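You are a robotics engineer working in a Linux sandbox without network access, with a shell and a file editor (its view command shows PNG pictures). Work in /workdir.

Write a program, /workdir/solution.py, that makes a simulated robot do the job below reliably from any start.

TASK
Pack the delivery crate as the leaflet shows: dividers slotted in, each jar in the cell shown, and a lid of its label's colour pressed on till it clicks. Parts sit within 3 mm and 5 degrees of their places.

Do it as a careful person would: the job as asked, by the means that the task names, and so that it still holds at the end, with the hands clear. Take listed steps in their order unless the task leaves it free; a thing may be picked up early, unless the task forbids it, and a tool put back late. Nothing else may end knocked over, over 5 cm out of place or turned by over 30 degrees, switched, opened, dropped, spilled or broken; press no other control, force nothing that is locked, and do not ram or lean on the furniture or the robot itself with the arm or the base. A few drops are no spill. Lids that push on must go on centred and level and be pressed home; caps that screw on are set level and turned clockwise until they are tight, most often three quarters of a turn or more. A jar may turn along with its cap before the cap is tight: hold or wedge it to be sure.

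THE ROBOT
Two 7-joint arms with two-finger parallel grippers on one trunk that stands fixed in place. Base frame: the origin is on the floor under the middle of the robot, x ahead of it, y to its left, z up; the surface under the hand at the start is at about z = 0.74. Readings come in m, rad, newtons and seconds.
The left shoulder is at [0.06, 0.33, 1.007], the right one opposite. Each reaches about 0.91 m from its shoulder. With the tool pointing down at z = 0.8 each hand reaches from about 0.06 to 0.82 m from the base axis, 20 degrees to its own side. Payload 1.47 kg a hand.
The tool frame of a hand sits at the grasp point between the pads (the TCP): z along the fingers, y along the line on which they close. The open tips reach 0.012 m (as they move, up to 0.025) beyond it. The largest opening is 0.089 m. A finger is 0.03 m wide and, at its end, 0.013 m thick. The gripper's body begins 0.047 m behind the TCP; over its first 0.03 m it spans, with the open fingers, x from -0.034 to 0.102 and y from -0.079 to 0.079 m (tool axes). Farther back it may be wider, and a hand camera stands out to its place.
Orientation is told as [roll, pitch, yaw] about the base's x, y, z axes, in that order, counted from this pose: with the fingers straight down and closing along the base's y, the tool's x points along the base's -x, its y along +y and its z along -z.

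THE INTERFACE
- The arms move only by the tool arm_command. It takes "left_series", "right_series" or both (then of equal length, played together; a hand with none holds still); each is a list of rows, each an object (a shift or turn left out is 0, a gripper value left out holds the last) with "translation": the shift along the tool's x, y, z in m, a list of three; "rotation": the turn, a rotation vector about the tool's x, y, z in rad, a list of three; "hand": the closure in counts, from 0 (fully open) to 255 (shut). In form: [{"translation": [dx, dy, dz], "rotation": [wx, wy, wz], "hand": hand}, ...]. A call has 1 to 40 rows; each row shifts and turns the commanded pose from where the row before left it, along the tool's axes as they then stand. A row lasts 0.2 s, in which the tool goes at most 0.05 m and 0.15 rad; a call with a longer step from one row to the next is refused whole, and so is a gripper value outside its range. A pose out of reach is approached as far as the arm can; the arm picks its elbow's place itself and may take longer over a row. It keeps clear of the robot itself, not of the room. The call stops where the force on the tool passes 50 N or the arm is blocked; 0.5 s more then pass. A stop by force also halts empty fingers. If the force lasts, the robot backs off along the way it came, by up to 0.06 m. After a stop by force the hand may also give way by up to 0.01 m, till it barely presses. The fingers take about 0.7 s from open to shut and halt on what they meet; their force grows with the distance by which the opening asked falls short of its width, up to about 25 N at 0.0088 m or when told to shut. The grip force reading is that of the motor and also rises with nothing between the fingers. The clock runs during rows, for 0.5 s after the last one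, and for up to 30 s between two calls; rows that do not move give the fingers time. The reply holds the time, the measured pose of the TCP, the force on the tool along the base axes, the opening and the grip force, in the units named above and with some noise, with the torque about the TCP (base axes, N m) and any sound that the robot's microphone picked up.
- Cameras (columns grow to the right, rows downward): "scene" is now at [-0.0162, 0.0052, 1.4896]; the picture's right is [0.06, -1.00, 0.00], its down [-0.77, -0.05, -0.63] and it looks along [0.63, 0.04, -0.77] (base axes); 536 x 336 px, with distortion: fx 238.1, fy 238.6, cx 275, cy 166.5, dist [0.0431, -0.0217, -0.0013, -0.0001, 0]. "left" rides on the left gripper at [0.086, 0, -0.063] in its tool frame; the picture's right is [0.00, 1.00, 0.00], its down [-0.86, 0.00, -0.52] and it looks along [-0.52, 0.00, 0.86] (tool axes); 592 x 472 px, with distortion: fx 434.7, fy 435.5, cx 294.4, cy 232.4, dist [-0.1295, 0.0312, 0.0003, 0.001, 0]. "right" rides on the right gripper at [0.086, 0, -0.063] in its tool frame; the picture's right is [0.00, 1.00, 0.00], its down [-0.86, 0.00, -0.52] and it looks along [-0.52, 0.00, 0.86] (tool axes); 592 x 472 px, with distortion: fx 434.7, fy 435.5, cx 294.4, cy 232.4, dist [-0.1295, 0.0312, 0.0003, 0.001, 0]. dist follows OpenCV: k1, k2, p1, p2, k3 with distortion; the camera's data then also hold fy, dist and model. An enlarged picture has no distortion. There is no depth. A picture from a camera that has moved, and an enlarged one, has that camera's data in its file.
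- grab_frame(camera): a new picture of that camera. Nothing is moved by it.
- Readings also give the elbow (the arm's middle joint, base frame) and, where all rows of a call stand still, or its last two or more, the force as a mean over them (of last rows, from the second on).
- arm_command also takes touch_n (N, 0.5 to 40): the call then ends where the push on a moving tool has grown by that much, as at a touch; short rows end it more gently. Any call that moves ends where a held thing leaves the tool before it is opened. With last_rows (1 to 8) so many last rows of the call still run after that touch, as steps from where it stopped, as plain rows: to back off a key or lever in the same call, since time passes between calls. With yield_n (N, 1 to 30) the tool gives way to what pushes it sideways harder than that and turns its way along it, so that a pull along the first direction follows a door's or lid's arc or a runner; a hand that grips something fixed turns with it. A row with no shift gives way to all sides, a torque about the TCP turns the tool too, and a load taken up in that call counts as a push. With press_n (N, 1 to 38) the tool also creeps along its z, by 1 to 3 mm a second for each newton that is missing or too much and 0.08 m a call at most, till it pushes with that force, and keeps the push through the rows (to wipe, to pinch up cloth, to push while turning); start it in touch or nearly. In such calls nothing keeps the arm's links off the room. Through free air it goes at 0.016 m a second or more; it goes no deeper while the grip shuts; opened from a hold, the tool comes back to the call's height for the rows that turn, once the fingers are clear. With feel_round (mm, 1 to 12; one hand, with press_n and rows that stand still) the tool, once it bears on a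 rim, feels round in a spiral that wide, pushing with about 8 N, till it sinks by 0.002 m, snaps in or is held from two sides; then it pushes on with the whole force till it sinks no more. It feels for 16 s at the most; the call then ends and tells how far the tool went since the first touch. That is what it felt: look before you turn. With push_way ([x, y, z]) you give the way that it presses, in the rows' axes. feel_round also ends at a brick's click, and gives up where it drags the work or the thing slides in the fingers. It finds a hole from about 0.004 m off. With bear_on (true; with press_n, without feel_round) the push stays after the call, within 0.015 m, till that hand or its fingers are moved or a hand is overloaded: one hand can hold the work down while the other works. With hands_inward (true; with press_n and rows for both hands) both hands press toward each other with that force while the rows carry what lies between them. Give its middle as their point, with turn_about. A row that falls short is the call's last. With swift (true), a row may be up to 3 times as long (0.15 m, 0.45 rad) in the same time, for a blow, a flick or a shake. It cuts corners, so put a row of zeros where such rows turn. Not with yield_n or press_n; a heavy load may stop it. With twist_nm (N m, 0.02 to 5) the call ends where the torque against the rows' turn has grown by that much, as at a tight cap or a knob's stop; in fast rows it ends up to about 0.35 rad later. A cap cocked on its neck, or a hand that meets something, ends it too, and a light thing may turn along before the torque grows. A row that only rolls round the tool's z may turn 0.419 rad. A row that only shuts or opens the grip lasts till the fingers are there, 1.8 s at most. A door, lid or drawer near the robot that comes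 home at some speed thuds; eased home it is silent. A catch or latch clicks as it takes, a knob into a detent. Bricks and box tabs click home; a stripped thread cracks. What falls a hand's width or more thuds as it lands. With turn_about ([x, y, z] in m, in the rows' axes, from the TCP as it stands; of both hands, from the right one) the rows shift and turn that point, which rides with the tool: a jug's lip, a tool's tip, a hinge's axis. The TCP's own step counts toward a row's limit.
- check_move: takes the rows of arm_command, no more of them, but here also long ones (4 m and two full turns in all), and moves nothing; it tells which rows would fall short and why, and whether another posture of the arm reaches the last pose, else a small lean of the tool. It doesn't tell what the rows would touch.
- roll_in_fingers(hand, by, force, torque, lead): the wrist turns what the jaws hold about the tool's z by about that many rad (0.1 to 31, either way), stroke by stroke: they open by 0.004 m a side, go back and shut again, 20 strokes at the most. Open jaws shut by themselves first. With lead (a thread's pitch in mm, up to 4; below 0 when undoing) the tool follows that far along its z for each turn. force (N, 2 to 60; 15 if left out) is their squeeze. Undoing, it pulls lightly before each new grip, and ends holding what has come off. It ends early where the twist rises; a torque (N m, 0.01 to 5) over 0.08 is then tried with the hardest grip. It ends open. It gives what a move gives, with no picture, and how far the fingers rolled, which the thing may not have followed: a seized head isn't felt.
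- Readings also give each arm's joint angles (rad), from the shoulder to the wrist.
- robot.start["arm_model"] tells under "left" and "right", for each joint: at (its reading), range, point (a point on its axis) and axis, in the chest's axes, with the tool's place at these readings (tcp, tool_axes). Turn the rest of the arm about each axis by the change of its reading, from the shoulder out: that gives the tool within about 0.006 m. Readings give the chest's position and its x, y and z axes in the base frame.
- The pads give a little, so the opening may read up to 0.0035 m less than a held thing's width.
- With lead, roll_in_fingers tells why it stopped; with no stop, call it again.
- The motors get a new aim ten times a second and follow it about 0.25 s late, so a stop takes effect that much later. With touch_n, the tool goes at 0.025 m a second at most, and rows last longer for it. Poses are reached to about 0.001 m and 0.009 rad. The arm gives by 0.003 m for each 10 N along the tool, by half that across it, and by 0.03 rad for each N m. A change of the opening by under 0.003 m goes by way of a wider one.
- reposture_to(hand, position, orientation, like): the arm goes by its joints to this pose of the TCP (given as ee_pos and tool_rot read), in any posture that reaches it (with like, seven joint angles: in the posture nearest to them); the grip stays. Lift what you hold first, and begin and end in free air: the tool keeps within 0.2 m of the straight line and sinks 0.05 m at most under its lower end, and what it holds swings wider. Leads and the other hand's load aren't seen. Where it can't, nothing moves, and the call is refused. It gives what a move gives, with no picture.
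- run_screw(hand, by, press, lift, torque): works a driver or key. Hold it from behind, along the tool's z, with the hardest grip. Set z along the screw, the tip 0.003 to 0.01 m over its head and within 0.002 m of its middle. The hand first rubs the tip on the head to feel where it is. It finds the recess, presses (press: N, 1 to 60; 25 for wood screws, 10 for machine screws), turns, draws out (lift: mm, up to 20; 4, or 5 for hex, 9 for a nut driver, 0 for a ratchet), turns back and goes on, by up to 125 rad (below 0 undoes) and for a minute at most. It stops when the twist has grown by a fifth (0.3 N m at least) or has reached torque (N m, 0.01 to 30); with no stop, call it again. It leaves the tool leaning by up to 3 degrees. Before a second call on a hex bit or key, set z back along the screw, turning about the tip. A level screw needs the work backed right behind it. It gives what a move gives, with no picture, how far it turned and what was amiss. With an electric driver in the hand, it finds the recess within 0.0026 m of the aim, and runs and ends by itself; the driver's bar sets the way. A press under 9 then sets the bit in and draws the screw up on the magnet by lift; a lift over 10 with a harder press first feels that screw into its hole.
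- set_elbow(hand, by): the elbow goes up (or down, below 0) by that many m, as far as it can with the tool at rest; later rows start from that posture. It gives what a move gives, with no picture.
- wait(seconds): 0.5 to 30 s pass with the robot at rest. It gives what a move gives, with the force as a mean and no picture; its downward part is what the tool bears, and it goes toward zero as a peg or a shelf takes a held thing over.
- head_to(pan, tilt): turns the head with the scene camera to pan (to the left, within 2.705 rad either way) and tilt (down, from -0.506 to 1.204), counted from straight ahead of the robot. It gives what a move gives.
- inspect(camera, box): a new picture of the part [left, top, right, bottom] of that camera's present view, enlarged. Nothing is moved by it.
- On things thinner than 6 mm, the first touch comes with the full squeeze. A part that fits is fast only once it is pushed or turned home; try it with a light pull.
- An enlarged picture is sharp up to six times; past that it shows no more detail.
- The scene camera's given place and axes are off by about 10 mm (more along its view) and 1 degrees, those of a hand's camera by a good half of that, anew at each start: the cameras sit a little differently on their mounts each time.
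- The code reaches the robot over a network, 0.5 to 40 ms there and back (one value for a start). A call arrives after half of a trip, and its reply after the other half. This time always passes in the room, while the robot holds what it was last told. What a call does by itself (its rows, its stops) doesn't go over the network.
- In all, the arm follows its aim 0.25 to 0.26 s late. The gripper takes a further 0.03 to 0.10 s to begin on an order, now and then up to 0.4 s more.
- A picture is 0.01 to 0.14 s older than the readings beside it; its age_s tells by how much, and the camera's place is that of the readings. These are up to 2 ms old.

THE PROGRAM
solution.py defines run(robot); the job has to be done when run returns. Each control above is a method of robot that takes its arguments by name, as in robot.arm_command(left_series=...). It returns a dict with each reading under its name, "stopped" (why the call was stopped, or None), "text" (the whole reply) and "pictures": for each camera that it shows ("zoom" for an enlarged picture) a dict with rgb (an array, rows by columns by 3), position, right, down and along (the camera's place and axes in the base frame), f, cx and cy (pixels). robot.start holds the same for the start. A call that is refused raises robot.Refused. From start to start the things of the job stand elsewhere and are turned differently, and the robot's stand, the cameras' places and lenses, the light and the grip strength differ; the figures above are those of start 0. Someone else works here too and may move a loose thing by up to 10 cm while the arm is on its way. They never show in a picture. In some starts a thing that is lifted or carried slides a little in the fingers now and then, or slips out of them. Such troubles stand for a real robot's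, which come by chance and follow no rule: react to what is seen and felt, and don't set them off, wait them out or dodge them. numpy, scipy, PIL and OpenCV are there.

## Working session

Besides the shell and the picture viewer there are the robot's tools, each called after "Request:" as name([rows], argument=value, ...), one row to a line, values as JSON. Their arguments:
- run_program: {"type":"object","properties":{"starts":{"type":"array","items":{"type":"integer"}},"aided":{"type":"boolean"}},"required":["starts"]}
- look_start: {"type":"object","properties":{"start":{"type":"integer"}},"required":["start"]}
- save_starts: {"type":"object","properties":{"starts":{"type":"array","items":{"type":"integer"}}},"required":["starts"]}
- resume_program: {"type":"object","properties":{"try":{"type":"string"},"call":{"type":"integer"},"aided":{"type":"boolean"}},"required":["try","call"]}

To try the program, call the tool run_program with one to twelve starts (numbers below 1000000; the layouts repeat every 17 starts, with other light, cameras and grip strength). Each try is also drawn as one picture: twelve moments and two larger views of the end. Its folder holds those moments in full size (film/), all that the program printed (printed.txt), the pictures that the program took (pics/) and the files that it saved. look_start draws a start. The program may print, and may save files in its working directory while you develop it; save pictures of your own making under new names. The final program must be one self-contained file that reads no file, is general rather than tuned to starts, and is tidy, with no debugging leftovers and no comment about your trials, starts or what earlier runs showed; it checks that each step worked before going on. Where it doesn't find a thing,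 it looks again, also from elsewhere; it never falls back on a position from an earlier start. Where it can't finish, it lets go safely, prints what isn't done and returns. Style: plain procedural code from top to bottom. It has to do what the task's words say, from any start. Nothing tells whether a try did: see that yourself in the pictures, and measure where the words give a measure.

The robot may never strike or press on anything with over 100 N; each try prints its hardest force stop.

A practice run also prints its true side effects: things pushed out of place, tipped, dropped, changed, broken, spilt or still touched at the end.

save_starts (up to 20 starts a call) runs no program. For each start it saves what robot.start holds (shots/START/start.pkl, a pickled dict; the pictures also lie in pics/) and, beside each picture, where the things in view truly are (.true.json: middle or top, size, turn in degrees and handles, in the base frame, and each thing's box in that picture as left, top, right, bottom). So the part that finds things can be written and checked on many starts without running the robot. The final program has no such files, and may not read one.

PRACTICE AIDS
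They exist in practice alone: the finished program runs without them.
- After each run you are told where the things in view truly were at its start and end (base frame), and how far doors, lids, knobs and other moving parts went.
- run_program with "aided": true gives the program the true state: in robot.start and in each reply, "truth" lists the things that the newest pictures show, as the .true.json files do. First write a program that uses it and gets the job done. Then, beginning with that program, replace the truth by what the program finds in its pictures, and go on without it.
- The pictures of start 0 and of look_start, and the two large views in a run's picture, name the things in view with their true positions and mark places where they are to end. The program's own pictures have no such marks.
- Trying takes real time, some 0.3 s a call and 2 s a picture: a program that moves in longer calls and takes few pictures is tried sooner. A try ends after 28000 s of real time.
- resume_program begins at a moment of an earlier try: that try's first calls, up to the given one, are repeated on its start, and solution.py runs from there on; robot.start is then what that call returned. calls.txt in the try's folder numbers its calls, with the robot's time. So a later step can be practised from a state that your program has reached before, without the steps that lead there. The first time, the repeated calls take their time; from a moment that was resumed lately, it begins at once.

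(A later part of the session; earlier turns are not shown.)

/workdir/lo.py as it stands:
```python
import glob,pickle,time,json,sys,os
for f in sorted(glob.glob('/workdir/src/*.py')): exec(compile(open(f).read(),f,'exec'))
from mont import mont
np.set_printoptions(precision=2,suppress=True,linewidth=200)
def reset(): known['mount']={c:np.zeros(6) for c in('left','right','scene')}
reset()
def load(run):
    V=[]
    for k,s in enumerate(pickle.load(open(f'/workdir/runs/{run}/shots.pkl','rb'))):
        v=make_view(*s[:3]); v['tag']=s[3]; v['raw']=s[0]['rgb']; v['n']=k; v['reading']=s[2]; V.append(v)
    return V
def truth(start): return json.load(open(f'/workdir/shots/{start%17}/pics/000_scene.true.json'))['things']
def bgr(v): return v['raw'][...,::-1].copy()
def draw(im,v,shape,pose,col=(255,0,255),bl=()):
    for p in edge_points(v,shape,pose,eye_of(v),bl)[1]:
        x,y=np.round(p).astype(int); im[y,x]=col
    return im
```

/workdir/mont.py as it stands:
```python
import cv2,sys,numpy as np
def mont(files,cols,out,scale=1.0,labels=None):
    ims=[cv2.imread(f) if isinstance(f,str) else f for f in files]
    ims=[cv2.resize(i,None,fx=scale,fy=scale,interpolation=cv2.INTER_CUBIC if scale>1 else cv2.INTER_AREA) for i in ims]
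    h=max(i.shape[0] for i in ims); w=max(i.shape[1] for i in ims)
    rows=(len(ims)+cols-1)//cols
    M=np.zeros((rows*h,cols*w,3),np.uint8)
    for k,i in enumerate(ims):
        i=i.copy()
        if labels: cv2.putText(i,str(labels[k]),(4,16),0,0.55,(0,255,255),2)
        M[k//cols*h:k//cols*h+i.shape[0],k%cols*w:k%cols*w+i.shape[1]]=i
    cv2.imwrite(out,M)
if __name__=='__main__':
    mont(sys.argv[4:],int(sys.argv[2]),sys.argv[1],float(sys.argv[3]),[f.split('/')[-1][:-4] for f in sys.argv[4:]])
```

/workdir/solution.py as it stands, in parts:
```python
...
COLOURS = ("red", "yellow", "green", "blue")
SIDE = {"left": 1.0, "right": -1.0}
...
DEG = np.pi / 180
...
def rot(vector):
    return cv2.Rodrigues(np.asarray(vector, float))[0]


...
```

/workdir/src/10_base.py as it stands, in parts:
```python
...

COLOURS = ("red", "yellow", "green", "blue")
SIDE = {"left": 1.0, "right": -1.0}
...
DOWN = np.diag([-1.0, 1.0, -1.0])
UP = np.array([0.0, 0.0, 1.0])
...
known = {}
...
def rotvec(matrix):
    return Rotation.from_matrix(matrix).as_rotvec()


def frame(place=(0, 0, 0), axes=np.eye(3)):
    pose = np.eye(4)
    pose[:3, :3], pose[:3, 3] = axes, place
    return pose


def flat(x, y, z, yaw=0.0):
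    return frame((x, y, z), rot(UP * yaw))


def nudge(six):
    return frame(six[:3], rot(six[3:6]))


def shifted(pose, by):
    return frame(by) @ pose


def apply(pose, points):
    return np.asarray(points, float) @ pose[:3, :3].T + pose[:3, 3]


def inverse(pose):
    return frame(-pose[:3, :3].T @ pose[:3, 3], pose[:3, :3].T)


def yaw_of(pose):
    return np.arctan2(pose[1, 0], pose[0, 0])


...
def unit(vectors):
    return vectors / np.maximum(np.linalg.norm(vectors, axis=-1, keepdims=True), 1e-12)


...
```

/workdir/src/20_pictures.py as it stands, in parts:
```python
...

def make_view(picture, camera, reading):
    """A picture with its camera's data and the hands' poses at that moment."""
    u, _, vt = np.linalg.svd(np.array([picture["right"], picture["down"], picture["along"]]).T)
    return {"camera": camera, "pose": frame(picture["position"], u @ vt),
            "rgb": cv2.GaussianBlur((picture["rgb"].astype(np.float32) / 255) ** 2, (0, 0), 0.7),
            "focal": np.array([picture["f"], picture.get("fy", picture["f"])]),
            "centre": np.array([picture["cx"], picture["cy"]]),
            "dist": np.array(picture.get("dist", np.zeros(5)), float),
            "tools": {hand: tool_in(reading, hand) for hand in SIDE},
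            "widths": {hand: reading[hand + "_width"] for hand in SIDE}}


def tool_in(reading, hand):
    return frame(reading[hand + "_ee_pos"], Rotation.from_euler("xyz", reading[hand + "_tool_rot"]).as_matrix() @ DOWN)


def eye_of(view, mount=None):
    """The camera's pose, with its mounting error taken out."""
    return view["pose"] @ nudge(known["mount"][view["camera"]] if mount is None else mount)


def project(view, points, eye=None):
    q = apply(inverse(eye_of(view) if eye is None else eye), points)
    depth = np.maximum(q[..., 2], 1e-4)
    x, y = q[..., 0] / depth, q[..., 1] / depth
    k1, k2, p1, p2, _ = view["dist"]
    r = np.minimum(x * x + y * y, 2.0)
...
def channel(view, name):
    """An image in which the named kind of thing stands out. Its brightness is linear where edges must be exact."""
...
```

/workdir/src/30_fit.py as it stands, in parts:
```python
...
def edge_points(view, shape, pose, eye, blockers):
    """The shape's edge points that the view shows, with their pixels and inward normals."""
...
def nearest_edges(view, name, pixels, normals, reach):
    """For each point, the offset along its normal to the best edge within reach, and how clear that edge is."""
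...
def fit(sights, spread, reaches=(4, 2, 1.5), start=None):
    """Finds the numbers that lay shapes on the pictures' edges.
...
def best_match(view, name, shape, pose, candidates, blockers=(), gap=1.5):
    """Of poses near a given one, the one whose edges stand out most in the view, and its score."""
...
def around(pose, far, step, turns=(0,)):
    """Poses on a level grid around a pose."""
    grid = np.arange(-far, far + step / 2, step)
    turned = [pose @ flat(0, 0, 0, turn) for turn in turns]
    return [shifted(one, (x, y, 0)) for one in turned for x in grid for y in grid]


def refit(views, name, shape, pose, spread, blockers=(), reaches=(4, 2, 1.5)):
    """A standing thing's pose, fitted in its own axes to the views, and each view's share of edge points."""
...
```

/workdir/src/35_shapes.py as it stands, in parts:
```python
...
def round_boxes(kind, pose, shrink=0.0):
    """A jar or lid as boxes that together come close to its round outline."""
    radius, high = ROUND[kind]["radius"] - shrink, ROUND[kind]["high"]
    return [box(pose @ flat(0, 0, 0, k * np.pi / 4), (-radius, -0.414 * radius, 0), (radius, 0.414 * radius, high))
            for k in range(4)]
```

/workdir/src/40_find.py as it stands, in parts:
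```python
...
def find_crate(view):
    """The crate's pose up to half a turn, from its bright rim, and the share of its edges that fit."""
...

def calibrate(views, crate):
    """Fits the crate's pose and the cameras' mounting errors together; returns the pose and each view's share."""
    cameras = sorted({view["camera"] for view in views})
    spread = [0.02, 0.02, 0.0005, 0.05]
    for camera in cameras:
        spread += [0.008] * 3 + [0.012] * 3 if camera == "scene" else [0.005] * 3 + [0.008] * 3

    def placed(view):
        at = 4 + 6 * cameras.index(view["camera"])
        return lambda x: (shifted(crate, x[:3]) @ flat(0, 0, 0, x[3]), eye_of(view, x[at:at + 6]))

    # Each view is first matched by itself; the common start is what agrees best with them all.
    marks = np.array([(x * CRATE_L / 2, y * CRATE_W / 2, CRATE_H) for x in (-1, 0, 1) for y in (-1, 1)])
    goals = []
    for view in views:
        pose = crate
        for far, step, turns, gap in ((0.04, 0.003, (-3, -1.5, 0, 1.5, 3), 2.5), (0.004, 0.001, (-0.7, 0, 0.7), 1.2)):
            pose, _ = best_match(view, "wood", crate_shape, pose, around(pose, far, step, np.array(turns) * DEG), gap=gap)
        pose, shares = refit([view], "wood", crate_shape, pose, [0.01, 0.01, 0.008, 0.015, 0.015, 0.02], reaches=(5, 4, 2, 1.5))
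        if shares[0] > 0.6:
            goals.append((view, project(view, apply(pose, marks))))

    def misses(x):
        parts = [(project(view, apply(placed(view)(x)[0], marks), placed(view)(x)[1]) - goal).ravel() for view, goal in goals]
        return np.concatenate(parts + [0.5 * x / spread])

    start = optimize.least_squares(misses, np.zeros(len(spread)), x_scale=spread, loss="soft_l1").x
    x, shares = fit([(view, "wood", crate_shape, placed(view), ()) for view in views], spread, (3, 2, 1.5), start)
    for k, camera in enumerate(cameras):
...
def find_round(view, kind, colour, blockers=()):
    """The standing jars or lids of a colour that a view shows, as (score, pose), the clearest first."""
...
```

```bash
cd /workdir; cat > t7.py <<'E'
from lo import *
for run in sys.argv[1:]:
    st=int(run.split('start')[1]); T=truth(st); reset(); V=load(run); tag=lambda t:[v for v in V if v['tag']==t]
    crate,q=find_crate(tag('zc')[0]); views=tag('cal')+tag('zc')
    crate,q=calibrate(views,crate); print(run,yaw_of(crate)/DEG)
    for v in views+[v for v in V[:2]]:
        p,s=refit([v],'wood',crate_shape,crate,[.003,.003,.003,1e-6,1e-6,.01])
        d=inverse(crate)@p; 
        h=v['camera']
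        M=inverse(v['tools'][h])@v['pose'] if h!='scene' else np.eye(4)
        print('  ',h,d[:3,3]*1e3,round(yaw_of(d)*1e3,1),round(s[0],2),'  M',M[:3,3]*1e3,rotvec(M[:3,:3])*1e3)
v=tag('zl')[0]
ims=[bgr(v)]+[cv2.cvtColor((channel(v,c)*255).astype(np.uint8),cv2.COLOR_GRAY2BGR) for c in COLOURS+('board',)]
for c in COLOURS:
    for s,p in find_round(v,'jar',c)[:3]: draw(ims[0],v,band_shape,p)
mont(ims,3,'tmp/a.png',1.2)
E
python3 t7.py 006_start13 006_start0 
```

```text
006_start13 -87.98531174295279
   left [-5.4  1.7 -6.1] -2.6 0.99   M [ 86.48  -0.39 -61.77] [-425.63 -425.33 1527.81]
   left [-0.22  0.09  0.26] 0.3 0.57   M [ 86.38   0.39 -61.67] [-425.45 -426.33 1527.79]
   left [ 4.97 -1.02 -6.3 ] -2.5 0.95   M [ 85.92   0.27 -61.76] [-427.12 -427.24 1529.  ]
   left [-0.53 -0.1   0.65] 0.4 0.61   M [ 85.59   0.39 -61.54] [-427.33 -426.76 1528.27]
   right [-0.43 -0.06 -0.1 ] 0.8 0.9   M [ 85.6    0.02 -62.9 ] [-425.52 -426.6  1528.45]
   right [0.21 0.06 0.21] 0.3 0.99   M [ 86.41   0.71 -62.66] [-426.48 -426.26 1528.2 ]
   right [0.   0.11 0.05] -1.5 0.97   M [ 86.58  -0.2  -62.67] [-424.71 -425.12 1528.95]
   right [ 0.13 -0.02  0.06] 0.0 0.97   M [ 86.5    0.91 -62.7 ] [-425.49 -426.42 1528.63]
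   scene [-0.   -0.02  0.03] -0.1 0.98   M [0. 0. 0.] [0. 0. 0.]
   left [ 0.22  4.29 -5.46] -0.2 0.79   M [ 86.3  -0.4 -61.8] [-425.48 -426.14 1529.07]
   right [-0.19  0.21  0.56] 0.5 0.99   M [ 86.2  -0.4 -62.9] [-425.01 -425.86 1529.77]
006_start0 -90.43460148552496
   left [-0.24 -0.21  0.15] -1.0 0.98   M [ 86.15  -0.21 -62.04] [-424.89 -424.81 1530.31]
   left [-0.03  0.15 -0.06] -0.1 0.99   M [ 86.52  -0.01 -61.63] [-426.   -426.4  1529.35]
   left [-0.69 -0.08 -0.03] -0.4 0.98   M [ 86.28   0.23 -61.57] [-425.38 -427.35 1529.19]
   left [ 0.03 -0.18 -0.07] 0.5 0.98   M [ 85.69   0.44 -61.73] [-426.19 -425.79 1530.48]
   right [-0.25  0.12 -0.12] -0.1 0.91   M [ 85.7    0.55 -63.  ] [-425.09 -426.17 1529.63]
   right [ 0.06 -0.1   0.25] 0.1 0.98   M [ 86.67   0.13 -63.17] [-426.24 -424.75 1530.21]
   right [-0.01  0.27  0.09] 0.1 0.97   M [ 86.92  -0.6  -62.86] [-425.44 -427.35 1529.14]
   right [ 0.28  0.1  -0.03] 0.3 0.98   M [ 86.76   0.43 -62.77] [-426.66 -424.51 1531.11]
   scene [ 0.01  0.09 -0.12] -0.1 0.97   M [0. 0. 0.] [0. 0. 0.]
   left [-0.59 -2.15 -0.24] -0.2 0.95   M [ 85.78   0.   -61.87] [-425.17 -425.16 1530.41]
   right [0.48 1.14 0.22] 0.3 1.0   M [ 85.7  -0.4 -62.9] [-425.85 -427.08 1530.51]
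```

View /workdir/tmp/a.png

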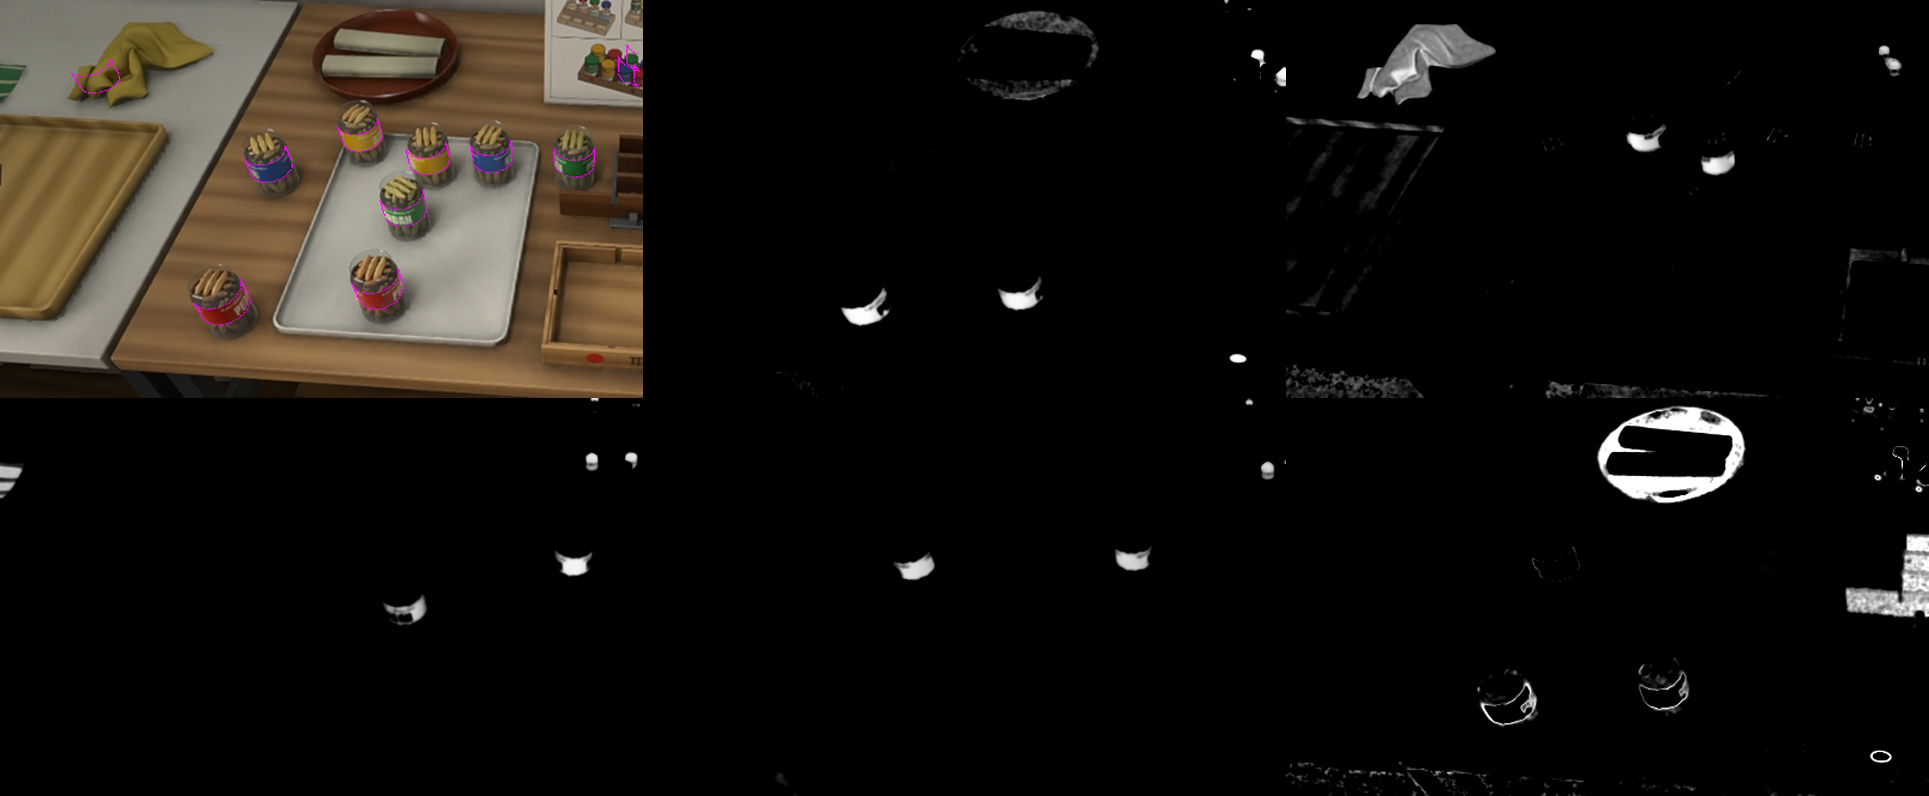

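```bash
cd /workdir; cat > t8.py <<'E'
from lo import *
for run in sys.argv[1:]:
    V=load(run)
    if run=='006_start0': V+=[make_view(v,v['cam'],v['r']) for v in pickle.load(open('runs/005_start0/shots.pkl','rb'))]
    for h in SIDE:
        W=[v for v in V if v['camera']==h]; M0=inverse(W[0]['tools'][h])@W[0]['pose']
        for mode in(0,1,2):
            def res(x):
                o=[]
                for v in W:
                    T=v['tools'][h]
                    if mode==1: T=shifted(T,x[6:9])
                    if mode==2: T=frame(T[:3,3]+x[6:9],rot(x[9:12])@T[:3,:3])
                    d=inverse(T@M0@nudge(x[:6]))@v['pose']; o+=[d[:3,3]*1e3,rotvec(d[:3,:3])*1e3*0.2]
                return np.r_[np.concatenate(o),x[6:]*20]
            r=optimize.least_squares(res,np.zeros(12),x_scale=1e-3); e=r.fun[:-6].reshape(-1,6)
            print(run,h,mode,len(W),r.x[6:]*1e3,e.std(0)*[1,1,1,5,5,5])
E
python3 t8.py 006_start0 006_start13 006_start2
```

```text
006_start0 left 0 18 [0. 0. 0. 0. 0. 0.] [0.24 0.35 0.21 0.76 0.54 0.56]
006_start0 left 1 18 [ 0.43 -0.05 -1.65  0.    0.    0.  ] [0.16 0.12 0.12 0.76 0.54 0.56]
006_start0 left 2 18 [ 0.41 -0.07 -1.65 -0.31  0.33 -0.08] [0.16 0.12 0.12 0.65 0.49 0.56]
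006_start0 right 0 23 [0. 0. 0. 0. 0. 0.] [0.49 0.45 0.27 0.46 0.69 0.6 ]
006_start0 right 1 23 [ 0.51 -0.48 -0.59  0.    0.    0.  ] [0.12 0.18 0.16 0.46 0.69 0.6 ]
006_start0 right 2 23 [ 0.52 -0.5  -0.59 -0.23 -0.18 -1.62] [0.12 0.18 0.16 0.43 0.59 0.54]
006_start13 left 0 7 [0. 0. 0. 0. 0. 0.] [0.35 0.25 0.25 0.84 0.36 0.65]
006_start13 left 1 7 [ 0.21 -0.33 -1.28  0.    0.    0.  ] [0.09 0.11 0.16 0.84 0.36 0.65]
006_start13 left 2 7 [ 0.22 -0.36 -1.29 -0.44 -0.04  0.01] [0.09 0.11 0.16 0.7  0.32 0.7 ]
006_start13 right 0 7 [0. 0. 0. 0. 0. 0.] [0.47 0.33 0.16 0.76 0.46 0.4 ]
006_start13 right 1 7 [ 0.04 -0.55  0.2   0.    0.    0.  ] [0.16 0.17 0.15 0.76 0.46 0.4 ]
006_start13 right 2 7 [ 0.03 -0.57  0.2  -0.48  0.33  2.58] [0.14 0.17 0.16 0.46 0.25 0.55]
006_start2 left 0 7 [0. 0. 0. 0. 0. 0.] [0.22 0.39 0.28 1.38 1.36 0.6 ]
006_start2 left 1 7 [-0.26  0.19 -1.49  0.    0.    0.  ] [0.12 0.15 0.23 1.38 1.36 0.6 ]
006_start2 left 2 7 [-0.31  0.1  -1.54 -1.48  0.69  0.99] [0.12 0.18 0.26 0.62 0.67 0.28]
006_start2 right 0 7 [0. 0. 0. 0. 0. 0.] [0.44 0.61 0.27 1.14 1.18 0.9 ]
006_start2 right 1 7 [-0.41  0.65 -0.35  0.    0.    0.  ] [0.13 0.19 0.08 1.14 1.18 0.9 ]
006_start2 right 2 7 [-0.42  0.55 -0.32 -1.38 -0.06 -1.97] [0.13 0.19 0.11 0.59 0.26 0.77]
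```

```bash
cd /workdir; python3 - <<'E'
s=open('src/10_base.py').read()
s=s.replace('''COLOURS =''','''CAMERA_AT, CAMERA_TIP = np.array([0.0862, 0.0, -0.063]), 0.5431

COLOURS =''')
open('src/10_base.py','w').write(s)
s=open('src/20_pictures.py').read()
a=s.index('def make_view');b=s.index('def eye_of')
s=s[:a]+'''def make_view(picture, camera, reading):
    """A picture with its camera's data and the hands' poses at that moment."""
    u, _, vt = np.linalg.svd(np.array([picture["right"], picture["down"], picture["along"]]).T)
    view = {"camera": camera, "pose": frame(picture["position"], u @ vt),
            "rgb": cv2.GaussianBlur((picture["rgb"].astype(np.float32) / 255) ** 2, (0, 0), 0.7),
            "focal": np.array([picture["f"], picture.get("fy", picture["f"])]),
            "centre": np.array([picture["cx"], picture["cy"]]),
            "dist": np.array(picture.get("dist", np.zeros(5)), float),
            "tools": {hand: tool_in(reading, hand) for hand in SIDE},
            "widths": {hand: reading[hand + "_width"] for hand in SIDE}}
    if camera in SIDE:
        # A hand camera's data are finer than the tool's readings, and tell those readings' offset.
        tool = view["pose"] @ inverse(frame(CAMERA_AT, rot((0, -CAMERA_TIP, 0)) @ rot(UP * np.pi / 2)))
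        read = view["tools"][camera]
        known["offset"][camera] += 0.3 * np.r_[tool[:3, 3] - read[:3, 3], rotvec(tool[:3, :3] @ read[:3, :3].T)]
        view["tools"][camera] = tool
    return view


def tool_in(reading, hand):
    offset = known["offset"][hand]
    axes = rot(offset[3:]) @ Rotation.from_euler("xyz", reading[hand + "_tool_rot"]).as_matrix() @ DOWN
    return frame(reading[hand + "_ee_pos"] + offset[:3], axes)


'''+s[b:]
open('src/20_pictures.py','w').write(s)
s=open('src/40_find.py').read()
a=s.index('        pose = crate\n');b=s.index('            goals.append')
s=s[:a]+'''        pose, share = match_crate(view, crate, 0.036)
        if share > 0.75:
'''+s[b:]
s=s.replace('''def calibrate(''','''def match_crate(view, crate, far):
    """The crate's pose as one uncalibrated view shows it, and the share of its edges that fit."""
    rough, _ = best_match(view, "wood", crate_shape, crate, around(crate, far, 0.003, np.arange(-3, 3.1, 1.5) * DEG), gap=2.5)
    sight, tries = unit(view["pose"][:3, 3] - rough[:3, 3]), []
    for nearer in (-0.012, -0.006, 0, 0.006, 0.012):
        pose = shifted(rough, nearer * sight)
        pose, _ = best_match(view, "wood", crate_shape, pose, around(pose, 0.006, 0.001, (-0.7 * DEG, 0, 0.7 * DEG)), gap=1.2)
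        pose, shares = refit([view], "wood", crate_shape, pose, [0.005, 0.005, 0.005, 0.012, 0.012, 0.02], reaches=(4, 3, 2, 1.5))
        tries.append((pose, shares[0]))
    return max(tries, key=lambda one: one[1])


def calibrate(''')
open('src/40_find.py','w').write(s)
s=open('lo.py').read()
s=s.replace("def reset(): known['mount']={c:np.zeros(6) for c in('left','right','scene')}","def reset(): known['mount']={c:np.zeros(6) for c in('left','right','scene')}; known['offset']={c:np.zeros(6) for c in SIDE}")
open('lo.py','w').write(s)
E
cat > t9.py <<'E'
from lo import *
G=[]
for run in ['006_start13','006_start14','006_start2','006_start0']:
    st=int(run.split('start')[1]); T=truth(st); reset(); V=load(run); tag=lambda t:[v for v in V if v['tag']==t]
    crate,q=find_crate(tag('zc')[0]); views=tag('cal')+tag('zc'); t=time.time()
    crate,q=calibrate(views,crate); print(run,yaw_of(crate)/DEG,crate[2,3]*1e3,np.array(q),time.time()-t,known['offset']['left']*1e3,known['offset']['right']*1e3)
    W=[v for v in tag('side') if v['camera']=='left']
    if st==0: W+=[make_view(v,v['cam'],v['r']) for v in pickle.load(open('runs/005_start0/shots.pkl','rb')) if v['name'][0]=='j']
    sights=[];J=[t for t in T if 'label' in t['name']]
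    g=np.array([JAR_R,BAND_LOW,BAND_HIGH]); P=[flat(*t['centre'][:2],t['foot_top_z'][0]) for t in J]
    for it in range(3):
        JAR_R,BAND_LOW,BAND_HIGH=g; res=[[],[],[]]
        for k,t in enumerate(J):
            c=t['name'].split()[0]; bl=[b for j,p in enumerate(P) if j!=k for b in round_boxes('jar',p)]
            U=[v for v in W if unit(v['pose'][:3,3]-P[k][:3,3])[2]<0.95]
            P[k],q=refit(U,c,band_shape,P[k],[.002,.002,1e-6,1e-6,1e-6,1e-6],bl)
            if it==2: print('   ',c,(P[k][:2,3]-t['centre'][:2])*1e3,np.array(q))
            for v in U:
                pts,px,nm=edge_points(v,band_shape,P[k],eye_of(v),bl)
                if len(pts)<10: continue
                for name in (c,):
                    off,cl=nearest_edges(v,name,px,nm,3)
                    for j,(m,d) in enumerate(((abs(pts[:,2]-g[1:].mean())<0.0145,pts*[1,1,0]/g[0]),(pts[:,2]==g[1],UP+0*pts),(pts[:,2]==g[2],UP+0*pts))):
                        s=((project(v,apply(P[k],pts+1e-4*d))-px)*nm).sum(1)/1e-4; m=m&(cl>0.8)
                        res[j]+=list((off/s)[m])
        g=g+[np.median(r) for r in res]; print(g*1e3,[len(r) for r in res])
    JAR_R,BAND_LOW,BAND_HIGH=0.026,0.0305,0.0605
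E
python3 t9.py
```

```text
006_start13 -88.06473266167706 739.1371183467485 [0.99 0.99 0.91 0.98 0.85 0.99 0.97 0.95 0.98] 5.72342848777771 [ 0.2  -0.32 -1.09 -0.16 -0.01  0.28] [ 0.05 -0.57 -0.02 -0.56  0.36 -0.03]
[24.62 31.02 60.11] [57, 187, 170]
[23.32   nan   nan] [57, 0, 0]
    yellow [-0.74 -0.47] [0.35]
    red [ 0.89 -0.41] [0.52 0.56]
    green [ 0.3  -1.16] [0.66]
    blue [ 0.24 -0.95] [0.28]
    green [-0.13 -0.75] [0.52]
    yellow [ 0.41 -3.25] [0.23]
    blue [ 1.11 -0.93] [0.27 0.38]
    red [-0.31 -0.31] [0.46]
[nan nan nan] [0, 0, 0]
006_start14 -90.66422800427507 739.5457177524612 [0.85 0.96 0.97 0.96 0.94 0.98 0.83 0.96 0.96] 5.561502695083618 [ 0.25  0.06 -0.91 -0.38 -0.1   0.47] [ 0.53 -0.15  0.04 -0.88 -0.08  0.44]
[24.66 30.26 60.74] [86, 201, 172]
[23.38   nan   nan] [86, 0, 0]
    yellow [0.97 0.99] [0.11]
    red [ 0.53 -0.3 ] [0.55 0.6 ]
    green [ 0.74 -0.31] [0.61 0.68]
    blue [ 0.7 -0.3] [0.54]
    green [0.98 0.24] [0.49 0.51]
    yellow [0. 0.] [0. 0.]
    blue [ 0.33 -0.41] [0.48]
    red [ 0.35 -0.08] [0.49 0.5 ]
[nan nan nan] [0, 0, 0]
006_start2 -90.81416569251259 738.9099989223372 [0.98 0.98 0.97 0.98 0.9  0.98 0.94 0.96 0.98] 5.624937295913696 [-0.32  0.09 -1.32 -1.24  0.77 -1.12] [-0.43  0.43  0.07 -1.61  0.44 -0.71]
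[25.1  30.69 60.31] [63, 150, 151]
[24.18   nan   nan] [63, 0, 0]
    yellow [-1.76 -1.55] [0.07 0.11]
    red [-0.38 -1.67] [0.68]
    green [0. 0.] [0. 0.]
    blue [-0.11 -0.35] [0.6]
    green [ 0.23 -0.2 ] [0.56 0.54]
    yellow [-2.37  0.66] [0.17]
    blue [-0.56 -0.01] [0.38]
    red [-0.13 -0.33] [0.48 0.32]
[nan nan nan] [0, 0, 0]
006_start0 -90.43241739223124 739.0944683214224 [0.98 0.98 0.91 0.97 0.92 0.99 0.96 0.95 0.97] 6.0397772789001465 [ 0.44 -0.02 -1.24 -0.36  0.3  -1.63] [ 0.45 -0.45 -0.05 -0.56 -0.08 -1.72]
[25.46 30.38 60.39] [309, 477, 418]
[24.97   nan   nan] [307, 0, 0]
    yellow [ 0.79 -0.92] [0.4  0.72 0.   0.76 0.81 0.  ]
    red [0.08 0.15] [0.55 0.49 0.28 0.32]
    green [-1.23 -0.04] [0.   0.   0.83 0.   0.   0.   0.  ]
    blue [ 2.38 -0.97] [0.3  0.59 0.67 0.   0.   0.   0.  ]
    green [ 0.06 -0.64] [0.72 0.83 0.81 0.62]
    yellow [ 0.03 -0.59] [0.11 0.27 0.   0.67 0.4 ]
    blue [-0.34 -1.09] [0.   0.   0.71 1.   0.62 0.   0.  ]
    red [1.87 0.64] [0.48 0.56 0.   0.   0.   0.63 0.54]
[nan nan nan] [0, 0, 0]/workdir/t9.py:25: RuntimeWarning: divide by zero encountered in divide
  res[j]+=list((off/s)[m])
numpy/_core/fromnumeric.py:3860: RuntimeWarning: Mean of empty slice.
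  return _methods._mean(a, axis=axis, dtype=dtype,
numpy/_core/_methods.py:144: RuntimeWarning: invalid value encountered in scalar divide
  ret = ret.dtype.type(ret / rcount)
/workdir/t9.py:25: RuntimeWarning: invalid value encountered in divide
  res[j]+=list((off/s)[m])
```

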